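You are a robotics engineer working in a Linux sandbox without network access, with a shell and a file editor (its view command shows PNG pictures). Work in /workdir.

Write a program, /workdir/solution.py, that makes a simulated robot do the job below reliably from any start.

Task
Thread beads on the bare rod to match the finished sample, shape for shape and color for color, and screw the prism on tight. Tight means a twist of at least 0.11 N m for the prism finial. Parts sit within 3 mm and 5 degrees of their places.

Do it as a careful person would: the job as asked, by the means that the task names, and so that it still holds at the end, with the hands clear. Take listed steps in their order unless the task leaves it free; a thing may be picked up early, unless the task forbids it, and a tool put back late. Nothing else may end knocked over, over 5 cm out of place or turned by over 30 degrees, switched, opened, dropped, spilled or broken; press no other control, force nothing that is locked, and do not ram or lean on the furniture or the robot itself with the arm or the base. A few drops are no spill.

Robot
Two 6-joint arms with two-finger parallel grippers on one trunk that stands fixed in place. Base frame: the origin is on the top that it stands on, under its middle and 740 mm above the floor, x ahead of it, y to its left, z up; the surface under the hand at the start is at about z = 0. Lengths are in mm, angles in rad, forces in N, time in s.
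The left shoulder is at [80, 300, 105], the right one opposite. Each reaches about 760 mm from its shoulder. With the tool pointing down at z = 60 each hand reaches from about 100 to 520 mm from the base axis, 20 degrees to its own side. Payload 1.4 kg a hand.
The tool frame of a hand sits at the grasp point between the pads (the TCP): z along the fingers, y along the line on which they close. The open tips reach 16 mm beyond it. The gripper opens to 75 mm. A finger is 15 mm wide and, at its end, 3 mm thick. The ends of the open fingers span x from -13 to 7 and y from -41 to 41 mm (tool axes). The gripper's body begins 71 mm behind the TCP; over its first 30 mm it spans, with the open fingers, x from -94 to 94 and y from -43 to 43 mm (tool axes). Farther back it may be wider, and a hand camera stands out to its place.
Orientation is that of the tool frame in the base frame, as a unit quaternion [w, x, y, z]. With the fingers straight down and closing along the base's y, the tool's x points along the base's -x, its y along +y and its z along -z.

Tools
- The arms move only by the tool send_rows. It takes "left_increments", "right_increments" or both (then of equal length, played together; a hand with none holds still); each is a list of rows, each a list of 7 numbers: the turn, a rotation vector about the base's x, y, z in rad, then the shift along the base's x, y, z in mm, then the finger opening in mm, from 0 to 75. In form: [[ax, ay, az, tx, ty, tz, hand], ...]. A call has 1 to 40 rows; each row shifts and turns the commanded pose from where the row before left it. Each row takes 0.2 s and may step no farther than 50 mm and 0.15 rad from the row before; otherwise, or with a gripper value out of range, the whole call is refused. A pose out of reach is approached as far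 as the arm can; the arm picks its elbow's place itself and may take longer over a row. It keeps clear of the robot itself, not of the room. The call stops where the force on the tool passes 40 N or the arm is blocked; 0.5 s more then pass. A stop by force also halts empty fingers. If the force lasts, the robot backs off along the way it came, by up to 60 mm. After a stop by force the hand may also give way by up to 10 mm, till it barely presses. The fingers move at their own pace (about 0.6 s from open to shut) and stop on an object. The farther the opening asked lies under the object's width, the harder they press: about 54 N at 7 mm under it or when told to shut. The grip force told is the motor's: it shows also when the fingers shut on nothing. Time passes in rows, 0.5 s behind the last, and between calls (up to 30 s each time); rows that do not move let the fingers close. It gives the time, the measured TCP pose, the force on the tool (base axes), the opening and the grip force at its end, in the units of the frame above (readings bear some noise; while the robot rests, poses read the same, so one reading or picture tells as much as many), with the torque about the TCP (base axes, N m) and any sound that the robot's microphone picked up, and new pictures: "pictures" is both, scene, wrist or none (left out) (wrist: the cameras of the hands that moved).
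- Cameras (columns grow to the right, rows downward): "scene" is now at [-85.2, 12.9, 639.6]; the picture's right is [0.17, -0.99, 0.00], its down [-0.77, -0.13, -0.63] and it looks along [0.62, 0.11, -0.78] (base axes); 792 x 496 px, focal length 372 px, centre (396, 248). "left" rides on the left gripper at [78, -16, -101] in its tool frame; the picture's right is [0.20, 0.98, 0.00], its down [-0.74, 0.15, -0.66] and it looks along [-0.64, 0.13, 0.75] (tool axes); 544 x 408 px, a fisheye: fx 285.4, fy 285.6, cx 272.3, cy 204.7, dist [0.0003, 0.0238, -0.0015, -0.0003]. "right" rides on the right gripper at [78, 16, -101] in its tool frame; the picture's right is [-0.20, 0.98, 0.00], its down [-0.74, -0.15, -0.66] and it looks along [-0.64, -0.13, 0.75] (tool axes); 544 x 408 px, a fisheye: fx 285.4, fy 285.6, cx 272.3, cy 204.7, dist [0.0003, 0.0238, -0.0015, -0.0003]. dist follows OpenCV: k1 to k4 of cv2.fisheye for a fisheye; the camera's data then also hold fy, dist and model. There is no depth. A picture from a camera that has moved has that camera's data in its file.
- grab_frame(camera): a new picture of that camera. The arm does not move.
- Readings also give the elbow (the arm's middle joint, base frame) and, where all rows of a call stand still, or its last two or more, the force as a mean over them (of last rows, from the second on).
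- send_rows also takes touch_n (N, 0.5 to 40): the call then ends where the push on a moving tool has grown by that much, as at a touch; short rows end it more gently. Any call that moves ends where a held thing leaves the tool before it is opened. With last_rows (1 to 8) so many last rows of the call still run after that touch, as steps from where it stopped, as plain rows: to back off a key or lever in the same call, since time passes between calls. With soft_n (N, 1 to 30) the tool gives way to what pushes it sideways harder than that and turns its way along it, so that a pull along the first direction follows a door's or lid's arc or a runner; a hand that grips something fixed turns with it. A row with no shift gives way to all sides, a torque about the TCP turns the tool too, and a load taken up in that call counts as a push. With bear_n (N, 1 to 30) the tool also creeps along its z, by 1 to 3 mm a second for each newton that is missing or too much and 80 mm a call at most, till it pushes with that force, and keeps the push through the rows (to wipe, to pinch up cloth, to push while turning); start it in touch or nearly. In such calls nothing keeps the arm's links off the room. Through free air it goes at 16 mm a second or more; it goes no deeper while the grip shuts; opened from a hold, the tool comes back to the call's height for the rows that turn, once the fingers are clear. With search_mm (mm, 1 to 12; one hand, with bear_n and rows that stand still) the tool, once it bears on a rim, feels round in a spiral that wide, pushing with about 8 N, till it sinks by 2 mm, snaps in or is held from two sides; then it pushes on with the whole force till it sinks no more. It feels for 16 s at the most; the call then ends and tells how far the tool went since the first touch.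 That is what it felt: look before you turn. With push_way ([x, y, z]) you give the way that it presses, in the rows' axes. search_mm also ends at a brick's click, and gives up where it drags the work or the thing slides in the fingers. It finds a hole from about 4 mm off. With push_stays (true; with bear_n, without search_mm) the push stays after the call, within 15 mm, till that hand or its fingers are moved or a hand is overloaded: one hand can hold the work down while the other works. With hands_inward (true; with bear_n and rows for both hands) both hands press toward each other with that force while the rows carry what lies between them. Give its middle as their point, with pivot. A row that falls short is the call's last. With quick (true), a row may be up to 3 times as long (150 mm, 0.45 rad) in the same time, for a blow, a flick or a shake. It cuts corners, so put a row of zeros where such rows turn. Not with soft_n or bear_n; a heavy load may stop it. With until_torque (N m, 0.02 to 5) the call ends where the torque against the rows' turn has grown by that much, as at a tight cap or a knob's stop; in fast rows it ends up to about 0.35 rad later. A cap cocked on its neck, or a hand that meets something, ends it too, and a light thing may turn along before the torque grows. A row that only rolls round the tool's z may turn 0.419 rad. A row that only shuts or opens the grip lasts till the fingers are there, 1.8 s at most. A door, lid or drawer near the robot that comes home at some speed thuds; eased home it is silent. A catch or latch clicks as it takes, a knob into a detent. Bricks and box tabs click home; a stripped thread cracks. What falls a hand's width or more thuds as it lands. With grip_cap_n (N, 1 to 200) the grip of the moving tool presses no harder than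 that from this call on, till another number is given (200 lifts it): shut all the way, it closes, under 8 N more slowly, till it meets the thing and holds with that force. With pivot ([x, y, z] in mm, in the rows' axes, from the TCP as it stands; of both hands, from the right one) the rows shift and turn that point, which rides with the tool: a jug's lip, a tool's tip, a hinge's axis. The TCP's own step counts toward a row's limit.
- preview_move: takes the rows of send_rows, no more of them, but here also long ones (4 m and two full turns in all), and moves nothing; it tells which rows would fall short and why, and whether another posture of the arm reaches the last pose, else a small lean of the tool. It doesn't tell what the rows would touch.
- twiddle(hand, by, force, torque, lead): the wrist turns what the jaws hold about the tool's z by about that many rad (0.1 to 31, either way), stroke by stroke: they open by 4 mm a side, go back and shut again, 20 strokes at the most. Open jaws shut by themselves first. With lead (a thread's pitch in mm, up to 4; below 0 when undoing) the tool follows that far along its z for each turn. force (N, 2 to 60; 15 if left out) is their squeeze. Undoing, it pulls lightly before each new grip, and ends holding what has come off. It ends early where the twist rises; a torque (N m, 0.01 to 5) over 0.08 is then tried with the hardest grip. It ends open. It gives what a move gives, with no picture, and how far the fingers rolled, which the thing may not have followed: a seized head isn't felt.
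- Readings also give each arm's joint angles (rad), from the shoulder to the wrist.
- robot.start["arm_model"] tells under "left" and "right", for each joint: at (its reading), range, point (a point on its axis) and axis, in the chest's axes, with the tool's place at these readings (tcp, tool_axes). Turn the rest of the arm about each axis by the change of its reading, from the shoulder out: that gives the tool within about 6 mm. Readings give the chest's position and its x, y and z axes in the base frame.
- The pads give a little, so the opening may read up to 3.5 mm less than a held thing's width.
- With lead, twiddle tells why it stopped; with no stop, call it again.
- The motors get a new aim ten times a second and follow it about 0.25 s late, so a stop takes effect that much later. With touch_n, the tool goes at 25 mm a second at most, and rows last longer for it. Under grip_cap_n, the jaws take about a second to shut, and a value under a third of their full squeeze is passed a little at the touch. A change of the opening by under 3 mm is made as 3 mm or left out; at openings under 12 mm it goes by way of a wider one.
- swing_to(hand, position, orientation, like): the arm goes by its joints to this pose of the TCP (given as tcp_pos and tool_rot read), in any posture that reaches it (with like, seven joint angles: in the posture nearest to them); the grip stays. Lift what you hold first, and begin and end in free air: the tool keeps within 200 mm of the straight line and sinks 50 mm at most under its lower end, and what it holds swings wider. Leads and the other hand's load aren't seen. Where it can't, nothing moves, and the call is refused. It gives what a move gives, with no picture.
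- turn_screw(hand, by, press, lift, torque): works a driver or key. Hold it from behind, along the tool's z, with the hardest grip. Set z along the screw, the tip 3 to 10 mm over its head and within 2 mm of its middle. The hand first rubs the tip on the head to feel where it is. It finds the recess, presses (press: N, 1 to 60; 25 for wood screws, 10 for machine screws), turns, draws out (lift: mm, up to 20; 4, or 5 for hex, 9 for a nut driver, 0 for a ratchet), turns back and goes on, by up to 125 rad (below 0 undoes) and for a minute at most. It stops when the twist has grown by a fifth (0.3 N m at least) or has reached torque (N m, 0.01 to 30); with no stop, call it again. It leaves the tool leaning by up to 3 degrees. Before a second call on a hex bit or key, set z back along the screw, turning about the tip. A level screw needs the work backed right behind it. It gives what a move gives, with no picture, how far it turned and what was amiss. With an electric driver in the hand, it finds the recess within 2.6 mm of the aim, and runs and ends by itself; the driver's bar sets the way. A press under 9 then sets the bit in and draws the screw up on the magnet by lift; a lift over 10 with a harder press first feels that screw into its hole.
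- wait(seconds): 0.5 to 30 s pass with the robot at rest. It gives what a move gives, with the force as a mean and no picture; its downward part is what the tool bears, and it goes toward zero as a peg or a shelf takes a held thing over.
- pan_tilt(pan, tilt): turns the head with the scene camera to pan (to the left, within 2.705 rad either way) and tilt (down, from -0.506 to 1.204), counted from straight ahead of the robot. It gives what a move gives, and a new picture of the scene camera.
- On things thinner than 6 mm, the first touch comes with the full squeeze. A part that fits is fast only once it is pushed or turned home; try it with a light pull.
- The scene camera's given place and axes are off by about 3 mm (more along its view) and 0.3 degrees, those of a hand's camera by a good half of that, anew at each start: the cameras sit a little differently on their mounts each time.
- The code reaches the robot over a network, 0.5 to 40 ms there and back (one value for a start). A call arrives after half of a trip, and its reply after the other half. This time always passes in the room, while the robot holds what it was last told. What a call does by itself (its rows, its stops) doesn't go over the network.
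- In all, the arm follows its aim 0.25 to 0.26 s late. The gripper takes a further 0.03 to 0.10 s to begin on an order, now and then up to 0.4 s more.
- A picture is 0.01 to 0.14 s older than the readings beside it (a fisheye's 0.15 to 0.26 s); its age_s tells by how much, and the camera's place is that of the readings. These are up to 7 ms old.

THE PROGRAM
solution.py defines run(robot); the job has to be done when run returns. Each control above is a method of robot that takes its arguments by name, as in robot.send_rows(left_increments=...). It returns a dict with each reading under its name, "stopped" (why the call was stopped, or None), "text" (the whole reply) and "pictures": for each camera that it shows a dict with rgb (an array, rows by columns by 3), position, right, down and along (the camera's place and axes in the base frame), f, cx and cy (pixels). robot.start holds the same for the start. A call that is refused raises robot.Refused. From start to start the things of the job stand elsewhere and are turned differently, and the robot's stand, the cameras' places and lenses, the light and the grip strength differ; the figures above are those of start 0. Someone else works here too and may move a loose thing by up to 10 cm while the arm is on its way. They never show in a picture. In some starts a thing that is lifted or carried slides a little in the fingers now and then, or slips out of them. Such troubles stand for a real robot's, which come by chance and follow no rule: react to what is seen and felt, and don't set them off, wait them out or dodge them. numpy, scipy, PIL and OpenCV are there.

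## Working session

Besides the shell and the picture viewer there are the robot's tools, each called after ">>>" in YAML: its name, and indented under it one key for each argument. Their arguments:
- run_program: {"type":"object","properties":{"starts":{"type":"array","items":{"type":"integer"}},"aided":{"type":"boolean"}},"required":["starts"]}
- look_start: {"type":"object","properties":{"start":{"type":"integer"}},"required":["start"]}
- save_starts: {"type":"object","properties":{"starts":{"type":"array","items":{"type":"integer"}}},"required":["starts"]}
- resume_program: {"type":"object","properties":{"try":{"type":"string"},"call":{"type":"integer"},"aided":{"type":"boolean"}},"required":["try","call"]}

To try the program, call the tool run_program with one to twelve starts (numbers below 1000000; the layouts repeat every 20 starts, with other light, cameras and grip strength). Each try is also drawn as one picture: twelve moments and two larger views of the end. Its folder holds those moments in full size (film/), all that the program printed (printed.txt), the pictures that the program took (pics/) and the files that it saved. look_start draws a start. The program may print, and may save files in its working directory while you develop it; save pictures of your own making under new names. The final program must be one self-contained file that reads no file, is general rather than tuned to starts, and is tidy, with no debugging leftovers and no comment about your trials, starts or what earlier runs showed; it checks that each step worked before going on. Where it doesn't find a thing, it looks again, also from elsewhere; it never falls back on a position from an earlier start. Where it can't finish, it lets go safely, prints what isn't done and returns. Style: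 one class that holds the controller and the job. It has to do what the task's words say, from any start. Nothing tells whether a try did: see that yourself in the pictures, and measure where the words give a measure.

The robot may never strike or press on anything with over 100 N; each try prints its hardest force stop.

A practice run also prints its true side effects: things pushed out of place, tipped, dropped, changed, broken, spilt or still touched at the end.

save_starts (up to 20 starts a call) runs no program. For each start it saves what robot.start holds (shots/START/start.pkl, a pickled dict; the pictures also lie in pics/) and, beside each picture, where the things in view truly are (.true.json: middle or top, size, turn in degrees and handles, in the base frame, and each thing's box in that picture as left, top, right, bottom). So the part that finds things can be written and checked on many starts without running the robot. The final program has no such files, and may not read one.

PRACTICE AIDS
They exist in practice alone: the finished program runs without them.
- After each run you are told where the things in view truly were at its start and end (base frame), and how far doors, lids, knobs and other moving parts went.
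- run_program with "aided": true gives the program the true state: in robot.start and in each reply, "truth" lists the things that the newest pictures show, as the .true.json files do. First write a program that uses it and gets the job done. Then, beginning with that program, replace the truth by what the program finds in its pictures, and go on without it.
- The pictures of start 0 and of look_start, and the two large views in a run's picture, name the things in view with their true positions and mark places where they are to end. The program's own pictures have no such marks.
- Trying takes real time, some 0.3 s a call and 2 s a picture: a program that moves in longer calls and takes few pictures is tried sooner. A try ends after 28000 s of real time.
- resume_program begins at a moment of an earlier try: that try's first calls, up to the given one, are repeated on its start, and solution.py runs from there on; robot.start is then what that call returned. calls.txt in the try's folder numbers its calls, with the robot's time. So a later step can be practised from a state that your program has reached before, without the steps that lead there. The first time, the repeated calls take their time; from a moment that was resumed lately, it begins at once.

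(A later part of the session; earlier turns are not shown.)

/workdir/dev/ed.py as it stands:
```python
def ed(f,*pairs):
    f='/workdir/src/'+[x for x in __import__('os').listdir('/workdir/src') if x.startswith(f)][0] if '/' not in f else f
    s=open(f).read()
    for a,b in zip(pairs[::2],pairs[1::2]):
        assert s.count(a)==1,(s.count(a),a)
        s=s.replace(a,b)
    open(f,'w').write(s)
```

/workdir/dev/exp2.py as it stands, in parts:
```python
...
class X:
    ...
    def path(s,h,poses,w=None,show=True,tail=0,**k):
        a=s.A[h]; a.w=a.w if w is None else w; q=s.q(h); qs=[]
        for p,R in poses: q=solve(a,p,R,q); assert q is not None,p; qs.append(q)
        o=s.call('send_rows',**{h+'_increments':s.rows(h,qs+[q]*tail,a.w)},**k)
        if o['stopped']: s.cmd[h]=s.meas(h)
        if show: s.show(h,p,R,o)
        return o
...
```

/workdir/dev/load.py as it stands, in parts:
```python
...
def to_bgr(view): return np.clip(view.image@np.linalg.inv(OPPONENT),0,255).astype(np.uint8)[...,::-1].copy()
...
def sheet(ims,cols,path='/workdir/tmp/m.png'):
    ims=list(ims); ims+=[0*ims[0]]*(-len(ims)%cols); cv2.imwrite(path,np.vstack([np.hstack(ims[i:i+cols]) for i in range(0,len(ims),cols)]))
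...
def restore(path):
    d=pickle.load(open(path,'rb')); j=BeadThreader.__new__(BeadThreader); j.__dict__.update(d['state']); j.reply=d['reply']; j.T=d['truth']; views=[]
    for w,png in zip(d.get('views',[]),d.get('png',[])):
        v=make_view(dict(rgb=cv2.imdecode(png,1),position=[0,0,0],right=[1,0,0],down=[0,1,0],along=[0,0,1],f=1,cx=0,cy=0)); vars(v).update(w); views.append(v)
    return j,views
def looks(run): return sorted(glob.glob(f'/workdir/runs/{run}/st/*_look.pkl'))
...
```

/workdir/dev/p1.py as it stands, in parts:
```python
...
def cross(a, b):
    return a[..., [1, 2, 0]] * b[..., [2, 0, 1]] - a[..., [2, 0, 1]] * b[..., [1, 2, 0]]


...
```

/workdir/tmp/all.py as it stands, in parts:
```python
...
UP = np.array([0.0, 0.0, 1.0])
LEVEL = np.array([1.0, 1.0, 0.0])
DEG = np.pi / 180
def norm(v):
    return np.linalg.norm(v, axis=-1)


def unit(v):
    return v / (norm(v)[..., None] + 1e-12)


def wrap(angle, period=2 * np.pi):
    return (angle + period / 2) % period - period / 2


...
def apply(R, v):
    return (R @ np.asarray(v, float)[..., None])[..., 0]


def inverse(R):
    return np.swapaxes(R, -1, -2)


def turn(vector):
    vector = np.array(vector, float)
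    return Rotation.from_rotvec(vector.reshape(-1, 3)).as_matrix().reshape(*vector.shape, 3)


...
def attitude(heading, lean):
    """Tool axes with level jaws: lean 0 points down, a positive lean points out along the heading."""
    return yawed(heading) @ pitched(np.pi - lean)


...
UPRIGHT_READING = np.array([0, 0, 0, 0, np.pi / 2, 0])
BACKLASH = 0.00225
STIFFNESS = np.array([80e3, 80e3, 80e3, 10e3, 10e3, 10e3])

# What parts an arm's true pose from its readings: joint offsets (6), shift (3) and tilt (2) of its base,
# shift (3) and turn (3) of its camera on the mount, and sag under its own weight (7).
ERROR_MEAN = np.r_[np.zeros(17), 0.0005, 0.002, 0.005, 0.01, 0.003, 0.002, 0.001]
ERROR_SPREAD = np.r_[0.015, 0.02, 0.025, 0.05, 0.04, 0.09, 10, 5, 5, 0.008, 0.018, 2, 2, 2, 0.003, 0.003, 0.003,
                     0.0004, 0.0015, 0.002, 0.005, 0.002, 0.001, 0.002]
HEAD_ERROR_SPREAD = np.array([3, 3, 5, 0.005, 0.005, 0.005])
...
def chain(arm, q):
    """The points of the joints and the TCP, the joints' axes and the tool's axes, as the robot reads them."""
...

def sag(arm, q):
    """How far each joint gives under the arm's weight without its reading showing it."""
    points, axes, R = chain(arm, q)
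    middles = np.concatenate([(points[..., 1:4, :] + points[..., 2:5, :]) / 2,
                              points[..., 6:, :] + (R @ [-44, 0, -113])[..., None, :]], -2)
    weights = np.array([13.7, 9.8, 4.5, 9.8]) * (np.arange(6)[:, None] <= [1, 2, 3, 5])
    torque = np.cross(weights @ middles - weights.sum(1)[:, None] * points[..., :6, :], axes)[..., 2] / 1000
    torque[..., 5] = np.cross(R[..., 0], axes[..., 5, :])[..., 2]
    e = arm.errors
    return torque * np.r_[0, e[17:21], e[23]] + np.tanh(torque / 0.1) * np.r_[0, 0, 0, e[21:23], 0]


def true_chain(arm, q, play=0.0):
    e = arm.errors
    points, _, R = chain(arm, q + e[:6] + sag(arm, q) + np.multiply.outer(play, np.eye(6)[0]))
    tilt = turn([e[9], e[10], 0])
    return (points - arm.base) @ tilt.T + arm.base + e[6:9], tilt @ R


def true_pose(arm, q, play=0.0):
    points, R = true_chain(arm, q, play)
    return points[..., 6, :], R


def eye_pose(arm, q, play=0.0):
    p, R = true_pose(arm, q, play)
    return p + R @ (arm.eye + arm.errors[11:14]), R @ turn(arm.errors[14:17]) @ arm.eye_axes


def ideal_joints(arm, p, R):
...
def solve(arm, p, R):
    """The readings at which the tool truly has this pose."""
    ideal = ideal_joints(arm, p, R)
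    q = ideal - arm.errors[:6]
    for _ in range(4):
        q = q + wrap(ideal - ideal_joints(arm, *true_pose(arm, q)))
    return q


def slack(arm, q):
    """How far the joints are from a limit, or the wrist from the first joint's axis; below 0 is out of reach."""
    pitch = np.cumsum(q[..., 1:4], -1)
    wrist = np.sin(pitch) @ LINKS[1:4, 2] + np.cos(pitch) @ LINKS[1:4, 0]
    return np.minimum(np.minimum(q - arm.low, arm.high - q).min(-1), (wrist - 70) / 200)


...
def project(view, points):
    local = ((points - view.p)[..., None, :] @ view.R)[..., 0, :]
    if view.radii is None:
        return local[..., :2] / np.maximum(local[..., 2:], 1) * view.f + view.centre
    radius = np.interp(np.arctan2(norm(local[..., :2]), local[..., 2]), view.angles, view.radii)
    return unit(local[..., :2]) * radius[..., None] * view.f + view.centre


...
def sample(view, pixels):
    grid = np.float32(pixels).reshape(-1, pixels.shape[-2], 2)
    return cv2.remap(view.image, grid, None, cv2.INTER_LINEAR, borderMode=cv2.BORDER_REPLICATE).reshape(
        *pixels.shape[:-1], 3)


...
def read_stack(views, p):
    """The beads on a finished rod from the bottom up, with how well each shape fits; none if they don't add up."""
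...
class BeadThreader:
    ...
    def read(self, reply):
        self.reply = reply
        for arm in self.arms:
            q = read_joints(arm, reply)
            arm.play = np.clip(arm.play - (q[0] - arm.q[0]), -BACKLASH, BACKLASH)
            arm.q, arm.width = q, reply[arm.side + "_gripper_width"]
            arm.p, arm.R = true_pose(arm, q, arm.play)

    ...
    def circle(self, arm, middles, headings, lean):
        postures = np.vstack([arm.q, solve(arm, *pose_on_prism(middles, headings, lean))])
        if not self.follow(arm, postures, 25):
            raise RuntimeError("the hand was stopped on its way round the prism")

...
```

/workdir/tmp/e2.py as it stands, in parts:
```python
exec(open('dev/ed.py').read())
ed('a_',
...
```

```bash
cd /workdir && cp -r src src_bak32 && ls tmp/s_*.pkl && cat > tmp/mod6.py <<'EOF'
exec(open('dev/load.py').read())
from scipy.optimize import least_squares
np.set_printoptions(precision=1,linewidth=220)
def skew(a,q,y,kind):
    P,ax,R=chain(a,q); w=y[3:6]*[1,1,'z' in kind]
    J=np.concatenate([np.cross(ax,P[...,6:,:]-P[...,:6,:]),1000*ax],-1)
    tw=np.concatenate([y[:3]+np.cross(w,P[...,6,:]-a.base),0*P[...,6,:]+1000*w],-1)
    d=(J@np.linalg.solve(inverse(J)@J+np.eye(6),tw[...,None]))[...,0]
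    if 'm' in kind: return d/np.maximum(1,np.abs(d).max(-1,keepdims=True)/(.15*np.exp(y[6])))
    return d/np.maximum(1,norm(d)[...,None]/(.21*np.exp(y[6])))
def fitm(a,kind,D):
    S,W,X,dd=[np.array([d[i] for d in D]) for i in(2,3,4,5)]
    sp=ERROR_SPREAD.copy()
    if kind!='r': sp[6:9]=.01; sp[9:11]=.00001
    else: sp[6:9]=25,10,10
    sp=np.r_[sp,25,10,10,.01,.02,.01,.3 if 'c' in kind else 1e-4]; m=np.r_[ERROR_MEAN,np.zeros(len(sp)-24)]
    def res(u):
        x=m+sp*u; a.errors=x[:24]; q=S[:,:6]
        p,R=eye_pose(a,q+(skew(a,q,x[24:],kind) if kind!='r' else 0),S[:,6]); return (apply(inverse(R),unit(X-p))-W)/dd[:,None]
    def f(u):
        r=res(u); n=norm(r); return np.r_[(r*(np.sqrt(4*np.log1p(n**2/4))/(n+1e-9))[:,None]).ravel(),u]
    u=np.zeros(len(sp)); u[:6]=a.e0[:6]/sp[:6]
    if kind!='r': u[24:29]=a.e0[6:11]/sp[24:29]
    u=least_squares(lambda u:np.r_[res(u).ravel(),u],u,max_nfev=6).x
    o=least_squares(f,u,max_nfev=10); x=m+sp*o.x
    if kind=='r': x[24:29]=x[6:11]
    return o.cost*2,np.percentile(norm(res(o.x))*dd*285,[50,90]),x
def data(run,h):
    A,D=pickle.load(open(f'tmp/s_{run}.pkl','rb')); a=A[h]; a.e0=a.errors.copy(); return a,[d for d in D if d[0]==h and d[1]<1400]
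for f in sorted(glob.glob('tmp/s_032*.pkl'))+sorted(glob.glob('tmp/s_030*.pkl')):
    run=f[6:-4]
    for h in ('left','right'):
        a,D=data(run,h); out=[fitm(a,k,D) for k in ('r','m','n','mz','mzc')]; x=out[-1][2]
        print(run[1:3],run[-2:],h[0],len(D),[round(o[0]) for o in out],'e',x[:6]/DEG,'s',x[24:27],x[27:30]/DEG,round(.15*np.exp(x[30]),3),flush=True)
EOF
time python3 tmp/mod6.py
```

```text
tmp/s_022_start21.pkl
tmp/s_022_start23.pkl
tmp/s_022_start31.pkl
tmp/s_022_start36.pkl
tmp/s_022_start37.pkl
tmp/s_022_start47.pkl
tmp/s_028_start25.pkl
tmp/s_028_start33.pkl
tmp/s_028_start34.pkl
tmp/s_030_start30.pkl
tmp/s_030_start32.pkl
tmp/s_030_start36.pkl
tmp/s_030_start39.pkl
tmp/s_030_start42.pkl
tmp/s_030_start46.pkl
tmp/s_030_start48.pkl
tmp/s_030_start51.pkl
tmp/s_032_start40.pkl
tmp/s_032_start41.pkl
tmp/s_032_start43.pkl
tmp/s_032_start44.pkl
tmp/s_032_start49.pkl
tmp/s_032_start55.pkl
tmp/s_032_start57.pkl
tmp/s_032_start58.pkl
tmp/s_032_start62.pkl
tmp/s_032_start67.pkl
tmp/s_032_start68.pkl
tmp/s_032_start71.pkl
32 40 l 90 [86, 84, 84, 84, 84] e [0.2 0.4 0.  1.9 1.2 1.2] s [10.7  0.2 -1.8] [-0.2 -0.9  0.1] 0.15
32 40 r 79 [86, 86, 86, 86, 86] e [-0.2  0.1 -0.4  1.6 -1.3  2.4] s [ 6.2 -4.3 -3. ] [-0.1 -0.3 -0.1] 0.15
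32 41 l 62 [65, 59, 59, 59, 59] e [ 0.4  0.4 -0.2  4.4  2.2  8. ] s [20.7 -2.2 -4.7] [ 0.  -1.1  0.2] 0.15
32 41 r 77 [66, 67, 67, 67, 67] e [ 0.2  0.4 -0.   1.7  1.   6. ] s [10.  -2.3 -1.6] [ 0.1 -0.7  0.1] 0.15
32 43 l 104 [97, 97, 97, 97, 97] e [-0.2  0.3  0.2  0.5 -1.2 -8.7] s [ 5.6  4.2 -1.6] [ 0.  -0.8 -0.1] 0.15
32 43 r 65 [36, 38, 38, 38, 38] e [-0.1  0.7  0.1 -0.7 -0.5  0. ] s [ 0.5 -1.2 -0.5] [-0.  -1.2 -0.1] 0.15
32 44 l 60 [53, 53, 53, 53, 53] e [-0.2 -0.2 -0.2  1.2 -0.6  3.6] s [ 6.8 -1.4 -1.2] [ 0.4 -0.6 -0.1] 0.15
32 44 r 83 [70, 71, 71, 71, 71] e [-0.2  0.6 -0.7  1.7 -1.3 -1.7] s [ 8.  -0.3 -4.7] [ 0.1 -1.2 -0.1] 0.15
32 49 l 68 [108, 106, 106, 106, 106] e [ 0.2 -0.3 -0.6  1.4  1.1 -1.6] s [ 7.6  2.2 -2.8] [ 0.1 -0.4  0.1] 0.15
32 49 r 57 [42, 42, 42, 42, 42] e [-0.3  0.1 -0.   0.4 -1.7  0.6] s [ 4.6 -3.5 -0.4] [-0.3 -0.8 -0.1] 0.15
32 55 l 74 [76, 75, 75, 75, 75] e [-0.   0.4 -0.3 -1.1 -0.2  2.4] s [-2.5 -1.9 -2.1] [-0.1 -0.9 -0. ] 0.15
32 55 r 81 [100, 84, 84, 84, 84] e [-0.4 -0.4 -0.2 -3.5 -1.5 -2.8] s [-13.    0.9   1. ] [-0.3 -0.3 -0.2] 0.15
32 57 l 66 [64, 61, 61, 61, 61] e [ 0.   0.7 -0.8  2.2 -0.5 -0.8] s [ 7.6 -0.7 -3.4] [ 0.3 -1.   0. ] 0.15
32 57 r 91 [64, 66, 66, 66, 66] e [-0.   0.3  0.  -2.7 -0.3  3.5] s [-7.9 -3.4  1.1] [-0.2 -0.8 -0. ] 0.15
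32 58 l 80 [83, 83, 83, 83, 83] e [ 0.3  0.1 -0.7 -1.6  1.7  1.1] s [-6.8  0.8 -1. ] [ 0.2 -0.5  0.1] 0.15
32 58 r 83 [106, 97, 97, 97, 97] e [-0.2 -0.1 -0.3  3.1 -0.1 -1.4] s [13.7  1.  -3.6] [-0.  -0.3 -0.1] 0.149
32 62 l 167 [248, 182, 179, 181, 179] e [-0.7  0.6  0.5  1.5 -2.3  1.1] s [12.1 -1.6 -1.4] [-0.  -1.3 -0.2] 0.174
32 62 r 137 [684, 332, 361, 313, 313] e [-0.3  0.6  0.1 -7.4 -0.4  1.3] s [-25.7  -3.8   5.4] [-0.2 -1.1  0.4] 0.149
32 67 l 123 [137, 115, 115, 115, 115] e [ 0.3  0.5 -0.5  4.1  0.4 -1.9] s [17.1 -0.1 -4.8] [ 0.2 -1.   0.1] 0.15
32 67 r 101 [347, 150, 150, 148, 148] e [ 0.2  0.6  0.2 -6.8  1.6 -3. ] s [-22.7   4.9   1.6] [-0.  -1.6  0.1] 0.148
32 68 l 78 [100, 99, 99, 99, 99] e [0.2 0.7 0.  0.4 0.9 1. ] s [ 3.9  0.6 -2.5] [ 0.  -1.2  0.1] 0.15
32 68 r 49 [47, 41, 41, 41, 41] e [ 0.6  0.8 -0.5 -4.2  0.7  3.2] s [-14.7  -2.5  -1.4] [-0.3 -1.6 -0.1] 0.147
32 71 l 91 [91, 91, 91, 91, 91] e [ 0.2  0.3 -0.1  0.3  0.8  2.8] s [ 4.3 -1.  -1.4] [ 0.1 -0.8  0.1] 0.15
32 71 r 71 [99, 100, 100, 100, 100] e [-0.4 -0.   0.2 -2.7 -2.4  1.1] s [-9.7 -3.8  0.5] [-0.  -0.5 -0.2] 0.154
30 30 l 76 [63, 55, 55, 54, 54] e [ 0.6  0.1 -0.  -1.9  3.   2.9] s [-6.   1.7  0.8] [ 0.2 -0.5  0.3] 0.15
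30 30 r 52 [34, 33, 33, 33, 33] e [ 0.5  0.7 -1.  -0.2  1.7  0.1] s [-0.3  0.8 -0.3] [-0.2 -1.   0.2] 0.15
30 32 l 79 [97, 95, 95, 94, 94] e [-0.5  0.5 -0.5  1.  -2.8 -1.4] s [ 7.2 -3.6 -2.1] [-0.  -0.9 -0.2] 0.15
30 32 r 70 [85, 70, 70, 70, 70] e [ 0.2  0.1 -0.2 -2.2  1.2 -2.7] s [-6.7  2.8 -0.2] [ 0.1 -0.5  0.1] 0.15
30 36 l 64 [74, 75, 75, 75, 75] e [-0.1  0.3 -0.1  3.8 -0.8  0.8] s [19.3 -1.6 -4.3] [ 0.1 -1.1 -0. ] 0.15
30 36 r 81 [127, 128, 128, 128, 128] e [-0.1  0.7 -1.1 -0.6 -0.1 -1.6] s [-2.6 -0.8  0.9] [-0.2 -0.7 -0. ] 0.15
30 39 l 66 [52, 52, 52, 52, 52] e [ 0.2  0.2 -0.5  0.6  0.7  3.3] s [ 3.7 -2.  -2.7] [ 0.1 -0.8  0.1] 0.15
30 39 r 65 [57, 57, 57, 57, 57] e [ 0.   0.6 -0.1  0.6  0.3  0.9] s [ 4.4 -0.6 -1.4] [-0.1 -1.1  0. ] 0.15
30 42 l 175 [219, 215, 215, 215, 215] e [-0.5  0.7  0.2  1.7 -2.2  0.9] s [11.5 -1.6 -2.6] [-0.1 -1.4 -0.2] 0.15
30 42 r 118 [669, 160, 178, 153, 153] e [-0.2  0.6 -0.3 -7.  -0.4  1.7] s [-24.5  -4.5   4. ] [-0.1 -1.2  0.4] 0.146
30 46 l 86 [102, 100, 100, 100, 100] e [ 0.3  1.1 -0.7  2.5  1.  -1. ] s [12.8  1.1 -4.1] [-0.2 -1.5  0.1] 0.15
30 46 r 60 [79, 80, 80, 80, 80] e [ 0.1  0.3 -1.1  0.2  0.8 -3.4] s [-0.1  2.5 -2.8] [-0.3 -0.5  0. ] 0.15
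30 48 l 81 [118, 117, 117, 117, 117] e [ 0.2  0.6 -1.1  0.8  0.9  0.9] s [ 3.4  0.5 -3.9] [ 0.1 -1.1  0.1] 0.15
30 48 r 72 [94, 71, 70, 68, 66] e [ 0.6  0.6 -0.2 -4.2  0.5  3. ] s [-15.2  -2.6  -0.9] [-0.4 -1.7 -0.3] 0.185
30 51 l 80 [98, 96, 96, 96, 96] e [ 0.2  0.6 -0.2  0.2  0.8  2.8] s [ 3.9 -0.8 -1. ] [ 0.1 -0.9  0.1] 0.15
30 51 r 74 [87, 92, 92, 92, 92] e [-0.4 -0.1 -0.1 -2.8 -2.3  1.1] s [-10.5  -3.2   0.1] [-0.2 -0.5 -0.2] 0.15
real	0m54.387s
user	1m6.122s
sys	0m0.066s
```

```bash
cd /workdir && cat dev/ed.py dev/hooks_base.py && python3 - <<'EOF'
exec(open('dev/ed.py').read())
ed('a_', '''# What parts an arm's true pose from its readings: joint offsets (6), shift (3) and tilt (2) of its base,
# shift (3) and turn (3) of its camera on the mount, and sag under its own weight (7).
ERROR_MEAN = np.r_[np.zeros(17), 0.0005, 0.002, 0.005, 0.01, 0.003, 0.002, 0.001]
ERROR_SPREAD = np.r_[0.015, 0.02, 0.025, 0.05, 0.04, 0.09, 10, 5, 5, 0.008, 0.018, 2, 2, 2, 0.003, 0.003, 0.003,
''', '''# What parts an arm's true pose from its readings: joint offsets (6), shift (3) and tilt (2) of the frame that it
# works in, shift (3) and turn (3) of its camera on the mount, and sag under its own weight (7).
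ERROR_MEAN = np.r_[np.zeros(6), 3, 0, -2, 0, -0.013, np.zeros(6), 0.0005, 0.002, 0.005, 0.01, 0.003, 0.002, 0.001]
ERROR_SPREAD = np.r_[0.015, 0.02, 0.025, 0.06, 0.04, 0.09, 7, 5, 5, 0.008, 0.014, 2, 2, 2, 0.003, 0.003, 0.003,
''',
'''def sag(arm, q):
    """How far each joint gives under the arm's weight without its reading showing it."""
    points, axes, R = chain(arm, q)
''', '''def sag(e, points, axes, R):
    """How far each joint gives under the arm's weight without its reading showing it."""
''',
'''    e = arm.errors
    return torque''', '''    return torque''',
'''def true_chain(arm, q, play=0.0):
    e = arm.errors
    points, _, R = chain(arm, q + e[:6] + sag(arm, q) + np.multiply.outer(play, np.eye(6)[0]))
    tilt = turn([e[9], e[10], 0])
    return (points - arm.base) @ tilt.T + arm.base + e[6:9], tilt @ R
''', '''def skew(e, points, axes):
    """The joints' share in the shift and tilt of the arm's frame; the shift mostly makes up for the wrist's offset."""
    tcp, tilt = points[..., 6:, :], np.r_[e[9:11], 0]
    shift = e[6:9] + e[3] * np.array([210, 0, -45]) + np.cross(tilt, tcp - points[..., :1, :])
    wanted = np.concatenate([shift, 0 * shift + 1000 * tilt], -1)
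    J = np.concatenate([np.cross(axes, tcp - points[..., :6, :]), 1000 * axes], -1)
    shares = (J @ np.linalg.solve(inverse(J) @ J + np.eye(6), inverse(wanted)))[..., 0]
    return shares / np.maximum(1, np.abs(shares).max(-1, keepdims=True) / MOST_SKEW)


def deflection(arm, q):
    """How far the joints truly stand from their readings."""
    points, axes, R = chain(arm, q)
    return arm.errors[:6] + sag(arm.errors, points, axes, R) + skew(arm.errors, points, axes)


def true_chain(arm, q, play=0.0):
    points, _, R = chain(arm, q + deflection(arm, q) + np.multiply.outer(play, np.eye(6)[0]))
    return points, R
''',
'''    ideal = ideal_joints(arm, p, R)
    q = ideal - arm.errors[:6]
    for _ in range(4):
        q = q + wrap(ideal - ideal_joints(arm, *true_pose(arm, q)))
    return q
''', '''    q = ideal = ideal_joints(arm, p, R)
    for _ in range(5):
        q = ideal - deflection(arm, q)
    return q
''',
'BACKLASH = 0.00225\n', 'BACKLASH, MOST_SKEW = 0.00225, 0.15\n')
EOF
cat > tmp/conv.py <<'EOF'
exec(open('dev/load.py').read())
j,_=restore(looks('032_start62')[-1]); a=j.arms[1]; rng=np.random.default_rng(0)
for e3 in (-7.4,-4,-1.5,0,1,4.4):
    a.errors=ERROR_MEAN.copy(); a.errors[3]=e3*DEG; a.errors[4]=.03
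    q=rng.uniform(a.low,a.high,(20000,6)); q=q[slack(a,q)>0]; p,R=true_pose(a,q); ok=p[:,2]>0; q,p,R=q[ok],p[ok],R[ok]
    t=time.time(); q2=solve(a,p,R); t=time.time()-t; p2,R2=true_pose(a,q2); d=norm(p2-p); k=slack(a,q2)>0
    print(e3,len(q),k.mean().round(3),np.percentile(d[k],[50,90,99,99.9,100]),round(t,2),q[k][np.argmax(d[k])])
    # out-of-reach poses passed as reachable
    p=rng.uniform([-100,-800,0],[800,400,400],(20000,3)); R=attitude(rng.uniform(-3,3,20000),rng.uniform(-.8,1.5,20000)); q2=solve(a,p,R); k=slack(a,q2)>0.0
    print('   ',k.sum(),np.percentile(norm(true_pose(a,q2[k])[0]-p[k]),[50,90,99,99.9,100]))
EOF
python3 tmp/conv.py
```

```text
def ed(f,*pairs):
    f='/workdir/src/'+[x for x in __import__('os').listdir('/workdir/src') if x.startswith(f)][0] if '/' not in f else f
    s=open(f).read()
    for a,b in zip(pairs[::2],pairs[1::2]):
        assert s.count(a)==1,(s.count(a),a)
        s=s.replace(a,b)
    open(f,'w').write(s)
def _n(j): return f'[{j.robot.n}]'
_wrap('approach', after=lambda j, g: P(_n(j), 'APPROACH', name_of(g.load.thing), g.load.thing.p, 'tilt', round(np.arccos(min(1, abs(g.load.thing.R[2, 2]))) / DEG), g.arm.side, 'lean', round(g.load.lean / DEG), 'merit', round(g.merit, 1), 'relay' * (not g.load.tries)))
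_wrap('settle', after=lambda j, r, arm, p, *a: P(_n(j), '  settle', arm.p - p))
_wrap('take', after=lambda j, r, g: P(_n(j), 'TAKEN width', g.arm.width, round(g.load.width, 1), g.arm.load.p))
_wrap('put_down', after=lambda j, r, a: P(_n(j), 'PUT', j.loose[-1].p))
_wrap('measure_rod', after=lambda j, r, views, tip: P(_n(j), '  rod', r, r - tip, [v.shift for v in views], 'm', _M[-len(views):]))
_wrap('measure_load', after=lambda j, r, arm, *a: P(_n(j), '  load', arm.load.p, (arm.R @ arm.load.R[:, 2]) / DEG * LEVEL, 'end', r, 'm', _M[-1]))
_wrap('enter', after=lambda j, r, arm, h, tip, d: P(_n(j), 'ENTER', r, arm.p - pose_on_rod(arm.load, h, tip, 0)[0], 'h', round(h / DEG)))
_wrap('shows_on_rod', after=lambda j, r, v, piece: P(_n(j), '  SHOWS', r, _M[-1]))
_wrap('sight_prism', after=lambda j, r, arm, m: P(_n(j), '  nut', r, 'm', _M[-1]))
_wrap('turn_prism', before=lambda j, r: (P(_n(j), 'STROKES', r.arm.side, r.lean / DEG, r.headings / DEG)))
_wrap('hold_foot', after=lambda j, r, h: P(_n(j), 'HOLD', h.arm.side, h.opening, h.p - j.rod.p, h.R[:, 2] * 10, 'off', h.arm.p - h.p, j.reply[h.arm.side + '_force']))
_wrap('stroke', before=lambda j, *a: _dump(j, 'stroke', args=a))
_wrap('slip_on')
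_wrap('twist', after=lambda j, r, arm, n=1: n > 1 and P(_n(j), '  twist', round(r, 3), round(bearing(arm.R[:, 2]) / DEG)))
for _f in ('thread', 'mount_next', 'travel', 'send', 'plan_grasp', 'overview', 'watch_from_side', 'screw', 'circle'): _wrap(_f)
_wrap('mount_next', after=lambda j, r: (P(_n(j), 'MOUNTED', len(j.stack)), _dump(j, 'mark')))
_M, _fit = [], fit
def fit(*a, **k):
    r = _fit(*a, **k); _M.append(round(float(r.match), 2)); del _M[:-5]; return r
def resumed(r, run, n, tag='mark'):
    d = pickle.load(open(f'/workdir/runs/{run}/st/{n:04d}_{tag}.pkl', 'rb')); j = BeadThreader.__new__(BeadThreader)
    j.__dict__.update(d['state']); j.robot = r; j.troubles = RuntimeError, r.Refused; j.extra = d.get('args'); r.n = n
    L = pickle.load(open(f'/workdir/runs/{run}/log.pkl', 'rb'))[:n]; r.log = L
    for a in j.arms:
        if not hasattr(a, 'command'):
            s = pickle.load(open(f'/workdir/shots/{run.split("start")[1]}/start.pkl', 'rb')); p, R = tool_reading(s, a.side)
            for name, k, o in L:
                for row in k.get(a.side + '_increments', []): p, R = p + row[3:6], turn(row[:3]) @ R
                if a.side + '_increments' in k and (o['stopped'] or 'out of reach' in o['text']): p, R = tool_reading(o, a.side)
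            a.command = p, R; a.lead = difference(a.command, a.aim); P(a.side, 'lead', a.lead * [57, 57, 57, 1, 1, 1])
    j.read(r.start)
    return j
-7.4 9869 0.997 [0.   0.   0.06 0.33 1.96] 0.1 [ 1.   -0.26  1.15  1.07 -1.33  0.35]
    2222 [ 0.    0.    0.01  0.03 13.71]
-4 9753 0.997 [0.   0.   0.03 0.1  0.47] 0.11 [-1.54 -0.05  0.57  0.98  1.28 -1.8 ]
    2368 [0.   0.   0.   0.02 0.09]
-1.5 9671 0.993 [0.   0.   0.01 0.07 0.22] 0.1 [ 1.65  0.47  0.46 -0.86 -1.25 -1.2 ]
    2550 [0.   0.   0.   8.36 9.36]
0 9598 0.995 [0.   0.   0.   0.01 0.06] 0.1 [-1.78  0.16  0.5  -1.23  1.07 -0.76]
    2520 [0.   0.   0.   0.   5.32]
1 9704 0.992 [0.   0.   0.01 0.05 0.13] 0.1 [-1.33 -0.03  0.48  1.28 -1.18 -1.54]
    2529 [0.   0.   0.   0.04 6.42]
4.4 9561 0.99 [0.   0.   0.02 0.08 0.14] 0.1 [1.64 1.2  0.45 1.29 0.47 0.08]
    2564 [ 0.    0.    0.    0.02 13.83]
```

```bash
cd /workdir && cat >> tmp/conv.py <<'EOF'
    e=norm(true_pose(a,q2[k])[0]-p[k]); print(q2[k][e>1],ideal_joints(a,p[k][e>1],R[k][e>1]) if (e>1).any() else '')
EOF
python3 tmp/conv.py; grep -v 'stops so far' runs/032_start62/out.txt | grep -n -i 'stopped\|!!\|MOUNTED\|pattern' | cut -c1-260 | head -70
```

```text
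-7.4 9869 0.997 [0.   0.   0.06 0.33 1.96] 0.1 [ 1.   -0.26  1.15  1.07 -1.33  0.35]
    2222 [ 0.    0.    0.01  0.03 13.71]
[[1.27 1.01 0.48 1.42 0.6  1.04]] [[1.3  1.08 0.34 1.4  0.64 1.07]]
-4 9753 0.997 [0.   0.   0.03 0.1  0.47] 0.1 [-1.54 -0.05  0.57  0.98  1.28 -1.8 ]
    2368 [0.   0.   0.   0.02 0.09]
[] 
-1.5 9671 0.993 [0.   0.   0.01 0.07 0.22] 0.11 [ 1.65  0.47  0.46 -0.86 -1.25 -1.2 ]
    2550 [0.   0.   0.   8.36 9.36]
[[-0.61  0.78  0.49  1.47 -0.29 -0.53]
 [ 1.47  0.84  0.53  0.68  0.26  0.15]
 [ 0.64  0.73  0.5   0.92  0.7   0.4 ]
 [ 1.12  1.2   0.48  0.61  0.2   0.2 ]
 [-0.    1.14  0.54  0.51 -0.93 -0.5 ]
 [-0.13  0.61  0.53  1.04  0.13  0.11]
 [ 0.81  0.83  0.51  1.29 -0.66 -0.79]
 [ 0.68  1.24  0.5  -0.01  0.01  0.01]] [[-0.61  0.85  0.35  1.53 -0.27 -0.54]
 [ 1.47  0.92  0.39  0.74  0.29  0.15]
 [ 0.64  0.8   0.36  0.98  0.73  0.4 ]
 [ 1.13  1.28  0.35  0.66  0.23  0.2 ]
 [-0.    1.21  0.4   0.57 -0.9  -0.5 ]
 [-0.13  0.68  0.39  1.1   0.16  0.11]
 [ 0.81  0.91  0.37  1.34 -0.62 -0.79]
 [ 0.68  1.31  0.36  0.05  0.04  0.01]]
0 9598 0.995 [0.   0.   0.   0.01 0.06] 0.1 [-1.78  0.16  0.5  -1.23  1.07 -0.76]
    2520 [0.   0.   0.   0.   5.32]
[[ 1.43  0.96  0.49  0.44 -0.06 -0.  ]
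 [-1.73  0.79  0.48  1.47  0.35  0.74]] [[ 1.43  1.05  0.35  0.52 -0.03 -0.01]
 [-1.73  0.88  0.34  1.55  0.37  0.74]]
1 9704 0.992 [0.   0.   0.01 0.05 0.13] 0.1 [-1.33 -0.03  0.48  1.28 -1.18 -1.54]
    2529 [0.   0.   0.   0.04 6.42]
[[ 1.52  0.39  0.48  1.18 -0.2  -0.09]] [[ 1.52  0.47  0.34  1.28 -0.17 -0.1 ]]
4.4 9561 0.99 [0.   0.   0.02 0.08 0.14] 0.1 [1.64 1.2  0.45 1.29 0.47 0.08]
    2564 [ 0.    0.    0.    0.02 13.83]
[[ 1.66  1.15  0.49  0.87 -0.08 -0.08]] [[ 1.65  1.24  0.35  1.03 -0.06 -0.1 ]]
30:pattern [('white', 'flat', 0.32), ('violet', 'round', 0.11), ('white', 'flat', 0.34), ('blue', 'faceted', 0.11), ('amber', 'cube', 0.36), ('green', 'barrel', 0.32), ('white', 'flat', 0.39), ('pink', 'round', 0.22), ('blue', 'cube', 0.27), ('violet', 'facete
38:  [103] !! take: the fingers did not get hold of the flat white bead
44:  [114] !! take: the fingers did not get hold of the flat white bead
63:[162] MOUNTED 1
82:[220] MOUNTED 2
89:  [238] !! take: the fingers did not get hold of the flat white bead
106:[283] MOUNTED 3
115:  [309] !! take: the fingers did not get hold of the faceted blue bead
132:[351] MOUNTED 4
149:[398] MOUNTED 5
157:  [420] !! take: the fingers did not get hold of the barrel green bead
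175:[470] MOUNTED 6
199:  [560] !! travel: the left arm found no free way
222:  [641] !! approach: the next piece was not found
224:  [643] !! approach: the next piece was not found
226:  [645] !! approach: the next piece was not found
228:  [647] !! approach: the next piece was not found
230:  [649] !! approach: the next piece was not found
232:  [651] !! approach: the next piece was not found
255:  [730] !! approach: the next piece was not found
257:  [732] !! approach: the next piece was not found
259:  [734] !! approach: the next piece was not found
261:  [736] !! approach: the next piece was not found
263:  [738] !! approach: the next piece was not found
265:  [740] !! approach: the next piece was not found
267:  [742] !! approach: the next piece was not found
268:  [742] !! mount_next: the next piece was not found
```

```bash
cd /workdir && python3 - <<'EOF'
exec(open('dev/ed.py').read())
ed('a_','''    for _ in range(5):
        q = ideal - deflection(arm, q)
''','''    for gain in (1, 1, 0.6, 0.6, 0.6, 0.6):
        q = q + gain * (ideal - deflection(arm, q) - q)
''')
EOF
python3 tmp/conv.py | grep -v '^\[\|^ \['; sed -n 1,34p runs/032_start62/out.txt | cut -c1-420;  sed -n 1,34p runs/032_start67/out.txt | cut -c1-520
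```

```text
-7.4 9869 0.997 [0.01 0.03 0.15 0.53 1.41] 0.12 [ 1.03 -0.47  2.34 -0.6   1.28 -1.56]
    2221 [0.   0.01 0.04 0.08 0.12]
-4 9753 0.997 [0.   0.01 0.08 0.21 0.48] 0.12 [ 1.56 -0.73  1.89  0.21  1.22 -0.59]
    2368 [0.   0.   0.03 0.08 0.19]
-1.5 9671 0.993 [0.   0.   0.04 0.13 0.28] 0.12 [ 1.65  0.47  0.46 -0.86 -1.25 -1.2 ]
    2542 [0.   0.   0.01 0.09 0.17]
0 9598 0.995 [0.   0.   0.   0.04 0.15] 0.12 [-1.78  0.16  0.5  -1.23  1.07 -0.76]
    2518 [0. 0. 0. 0. 0.]
1 9704 0.992 [0.   0.   0.01 0.09 0.2 ] 0.12 [-1.33 -0.03  0.48  1.28 -1.18 -1.54]
    2528 [0.   0.   0.   0.01 0.02]
4.4 9561 0.991 [0.   0.01 0.06 0.18 0.28] 0.12 [ 1.86  1.26  0.48  0.34 -0.83 -0.3 ]
    2563 [0.   0.   0.02 0.05 0.2 ]
[7] t=14 survey scene eye [-89.  -0. 633.] n=15 res [3.  0.5 0.5] med 0.26 loose 13 former 0
[10] t=21 survey left eye [187. 351. 236.] n=13 res [1.7 0.8 0.4] med 0.22 loose 13 former 0
[13] t=29 survey left eye [139.  18. 195.] n=8 res [0.5 0.4 0.2] med 0.18 loose 13 former 0
[16] t=36 survey left eye [148. 153. 156.] n=8 res [2.2 0.5 0.5] med 0.38 loose 13 former 0
[19] t=42 survey left eye [280. 212. 294.] n=8 res [0.3 0.3 0.3] med 0.20 loose 13 former 0
[21] t=45 survey scene eye [-90.  -1. 632.] n=15 res [1.  0.4 0.3] med 0.15 loose 13 former 0
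[24] t=51 survey left eye [ 29. 265. 237.] n=13 res [2.4 0.9 0.7] med 0.17 loose 13 former 0
[27] t=57 survey left eye [213. 125. 354.] n=5 res [1.  0.5 0.3] med 0.25 loose 13 former 0
[29] t=60 survey scene eye [-91.  -1. 634.] n=15 res [1.1 0.3 0.3] med 0.20 loose 13 former 0
[32] t=65 survey left eye [119.  42. 336.] n=2 res [0.6 0.6] med 0.60 loose 13 former 0
[35] t=70 survey left eye [326. 190. 319.] n=1 res [0.2] med 0.25 loose 13 former 0
[38] t=76 survey scene eye [-90.  -1. 633.] n=15 res [1.1 0.3 0.3] med 0.18 loose 13 former 0
[41] t=83 survey right eye [  67. -145.  276.] n=12 res [0.4 0.3 0.3] med 0.19 loose 13 former 0
[44] t=88 survey right eye [ 256. -247.  245.] n=10 res [0.6 0.3 0.3] med 0.19 loose 13 former 0
[47] t=96 survey right eye [192. -48. 250.] n=8 res [1.4 0.8 0.5] med 0.39 loose 13 former 0
[50] t=102 survey right eye [ -2. 101. 157.] n=10 res [1.7 1.3 1.2] med 0.67 loose 13 former 0
[52] t=105 survey scene eye [-89.  -0. 634.] n=15 res [1.3 0.4 0.3] med 0.18 loose 13 former 0
[55] t=112 survey right eye [ 129. -288.  242.] n=11 res [1.9 1.8 1.7] med 1.28 loose 13 former 2
[58] t=119 survey right eye [177. -34. 326.] n=0 res [] med 0.00 loose 13 former 2
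[60] t=121 survey scene eye [-90.  -0. 634.] n=15 res [1.4 0.6 0.5] med 0.26 loose 13 former 2
[63] t=126 survey right eye [ 184. -172.  339.] n=4 res [4.5 3.9 0. ] med 1.94 loose 13 former 4
[66] t=130 survey right eye [ 257. -187.  315.] n=0 res [] med 0.00 loose 13 former 4
[69] t=135 survey scene eye [-90.  -1. 634.] n=15 res [1.5 0.7 0.6] med 0.20 loose 13 former 4
[72] t=141 survey left eye [424. 358.  68.] n=3 res [0.7 0.1 0.1] med 0.13 loose 13 former 4
[75] t=145 survey left eye [389. 316. 139.] n=0 res [] med 0.00 loose 13 former 4
[78] t=148 survey left eye [367. 307. 219.] n=0 res [] med 0.00 loose 13 former 4
[82] t=158 survey right eye [502.  21.  76.] n=0 res [] med 0.00 loose 13 former 4
[85] t=164 survey right eye [326. 170. 147.] n=0 res [] med 0.00 loose 13 former 4
[88] t=168 survey right eye [360. 143. 228.] n=0 res [] med 0.00 loose 13 former 4
pattern [('white', 'flat', 0.32), ('violet', 'round', 0.11), ('white', 'flat', 0.34), ('blue', 'faceted', 0.11), ('amber', 'cube', 0.36), ('green', 'barrel', 0.32), ('white', 'flat', 0.39), ('pink', 'round', 0.22), ('blue', 'cube', 0.27), ('violet', 'faceted', 0.1)]
loose [('amber', 'barrel', [324.0, 143.0], 2), ('amber', 'cube', [261.0, 328.0], np.int64(2)), ('brass', 'prism', [107.0, 10.0], 2), ('green', 'barrel', [534.0, 9.0], np.int64(2)), ('green', 'round', [403.0, -114.0], np.int64(2)), ('blue', 'faceted', [252.0, 127.0], 2), ('blue', 'cube', [166.0, 198.0], 2), ('violet', 'faceted', [441.0, 23.0], np.int64(2)), ('violet', 'round', [143.0, 113.0], 2), ('pink', 'round', [37
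[91] t=175 survey scene eye [-90.  -1. 634.] n=15 res [1.5 0.7 0.5] med 0.24 loose 13 former 4
[94] t=182 survey right eye [ 117. -117.   95.] n=7 res [2.  1.6 0.7] med 0.68 loose 13 former 6
[94] APPROACH the flat white bead [ 273.5 -113.7    7. ] tilt 0 right lean 42 merit 13.2 
[7] t=13 survey scene eye [-89.   0. 633.] n=14 res [3.3 0.6 0.5] med 0.28 loose 12 former 0
[10] t=22 survey left eye [229. 334. 213.] n=12 res [0.7 0.7 0.3] med 0.15 loose 12 former 0
[13] t=27 survey left eye [164. 259. 251.] n=8 res [0.9 0.2 0.1] med 0.13 loose 12 former 0
[16] t=35 survey left eye [210. 106. 253.] n=5 res [0.3 0.3 0.2] med 0.16 loose 12 former 0
[19] t=40 survey left eye [140.  46. 319.] n=10 res [0.5 0.3 0.2] med 0.16 loose 13 former 0
[21] t=42 survey scene eye [-91.  -2. 635.] n=14 res [0.9 0.5 0.3] med 0.19 loose 13 former 0
[24] t=48 survey left eye [ -9. 184. 234.] n=10 res [0.9 0.3 0.3] med 0.24 loose 13 former 0
[27] t=54 survey left eye [279. 228. 337.] n=4 res [0.5 0.3 0.1] med 0.20 loose 13 former 0
[29] t=56 survey scene eye [-91.  -2. 636.] n=14 res [0.8 0.3 0.3] med 0.17 loose 13 former 0
[32] t=62 survey left eye [158. 170. 331.] n=1 res [0.7] med 0.70 loose 13 former 0
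[35] t=66 survey left eye [157. 266. 341.] n=1 res [0.4] med 0.38 loose 13 former 0
[38] t=70 survey scene eye [-92.  -3. 637.] n=14 res [0.7 0.3 0.2] med 0.20 loose 13 former 0
[41] t=79 survey right eye [209. -22. 229.] n=6 res [0.3 0.2 0.2] med 0.20 loose 13 former 0
[44] t=84 survey right eye [ 14. -99. 245.] n=15 res [0.6 0.5 0.3] med 0.21 loose 13 former 0
[47] t=90 survey right eye [ 49. 122. 232.] n=6 res [0.6 0.3 0.2] med 0.19 loose 13 former 0
[50] t=98 survey right eye [347. -13. 205.] n=9 res [1.1 0.8 0.6] med 0.46 loose 13 former 0
[52] t=101 survey scene eye [-89.  -4. 634.] n=14 res [0.9 0.3 0.3] med 0.21 loose 13 former 0
[55] t=106 survey right eye [ 129. -252.  216.] n=11 res [2.4 2.1 1.4] med 0.92 loose 13 former 0
[58] t=112 survey right eye [ 250. -165.  327.] n=3 res [10.4  0.8  0. ] med 0.83 loose 14 former 1
[60] t=114 survey scene eye [-90.  -5. 637.] n=15 res [0.8 0.4 0.4] med 0.22 loose 14 former 1
[63] t=118 survey right eye [213. -23. 308.] n=1 res [0.9] med 0.85 loose 14 former 1
[66] t=122 survey right eye [107.  -6. 336.] n=1 res [6.3] med 6.30 loose 14 former 1
[69] t=127 survey scene eye [-90.  -5. 636.] n=15 res [0.8 0.4 0.4] med 0.22 loose 14 former 1
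[72] t=135 survey left eye [395. 199.  64.] n=0 res [] med 0.00 loose 14 former 1
[75] t=138 survey left eye [391. 142. 135.] n=0 res [] med 0.00 loose 14 former 1
[78] t=142 survey left eye [426. 255. 221.] n=0 res [] med 0.00 loose 14 former 1
[82] t=151 survey right eye [460.  -4.  57.] n=0 res [] med 0.00 loose 14 former 1
[85] t=154 survey right eye [463.  -9. 132.] n=0 res [] med 0.00 loose 14 former 1
[88] t=162 survey right eye [403. 125. 217.] n=0 res [] med 0.00 loose 14 former 1
pattern [('black', 'flat', 0.67), ('violet', 'round', 0.24), ('white', 'flat', 0.44), ('blue', 'faceted', 0.4), ('amber', 'cube', 0.39), ('green', 'barrel', 0.29), ('white', 'flat', 0.4), ('pink', 'round', 0.12), ('blue', 'cube', 0.31), ('blue', 'faceted', 0.02)]
loose [('amber', 'cube', [412.0, 304.0], 2), ('amber', 'barrel', [273.0, 191.0], 2), ('brass', 'prism', [78.0, 85.0], 2), ('green', 'barrel', [360.0, -210.0], 2), ('green', 'round', [353.0, -67.0], 2), ('blue', 'cube', [149.0, 171.0], 2), ('violet', 'faceted', [90.0, 3.0], 2), ('violet', 'round', [69.0, 163.0], 2), ('pink', 'round', [234.0, 273.0], 2), ('white', 'flat', [202.0, -81.0], 2), ('white', 'flat', [213.0, 35.0], 2), ('black', 'flat', [289.0, -168.0], 2), ('blue', 'faceted', [162.0, 387.0], np.int64(2)), (
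[91] t=170 survey scene eye [-90.  -5. 636.] n=15 res [0.8 0.5 0.4] med 0.22 loose 14 former 1
[94] t=179 survey left eye [204. -46. 109.] n=3 res [1.3 0.1 0. ] med 0.09 loose 14 former 2
[94] APPROACH the flat black bead [ 288.9 -168.1    7. ] tilt 0 left lean 38 merit 14.5 
```

```bash
cd /workdir && cat > tmp/rs.py <<'EOF'
exec(open('dev/load.py').read())
def sample_views(run):
    mark=sorted(glob.glob(f'runs/{run}/st/*_mark.pkl'))[0]; n=int(os.path.basename(mark)[:4]); j,_=restore(mark)
    V=[]
    for f in [f for f in looks(run) if int(os.path.basename(f)[:4])<=n][::-1]:
        v=restore(f)[1][0]
        if v.camera.side=='scene': break
        V.insert(0,v)
    return j,V
if __name__=='__main__':
  ims=[]
  for run in sys.argv[1:]:
    j,V=sample_views(run); p0=[v.p.copy() for v in V]
    print([(b.colour,b.shape) for b in read_stack(V,j.sample.p)])
    for v,p in zip(V,p0):
        print(v.p-p)
        im=to_bgr(v)
        for z in (43,64,85,105,128,152,172,193,218,241): cv2.circle(im,tuple(project(v,j.sample.p*LEVEL+z*UP+11*unit((v.p-j.sample.p)*LEVEL)).round().astype(int).tolist()),2,(0,0,255),-1)
        ims.append(im)
  sheet(ims,3)
EOF
python3 tmp/rs.py 032_start62 032_start67
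```

```text
[('white', 'flat'), ('violet', 'round'), ('white', 'flat'), ('blue', 'faceted'), ('amber', 'cube'), ('green', 'barrel'), ('white', 'flat'), ('pink', 'round'), ('blue', 'cube'), ('violet', 'faceted')]
[-0.25 -0.17  0.  ]
[0.3 0.4 0. ]
[ 0.51  0.86 -2.19]
[22.32 -2.88  0.  ]
[  3.81 -18.23   0.  ]
[  9.08 -21.94  -3.48]
[('black', 'flat'), ('violet', 'round'), ('white', 'flat'), ('blue', 'faceted'), ('amber', 'cube'), ('green', 'barrel'), ('white', 'flat'), ('pink', 'round'), ('blue', 'cube'), ('blue', 'faceted')]
[0.72 1.87 0.  ]
[0.04 0.75 0.  ]
[ 1.3   1.52 -2.07]
[ 6.09 -4.79  0.  ]
[ 8.06 -5.92  0.  ]
[ 0.33 -6.49  0.  ]
```

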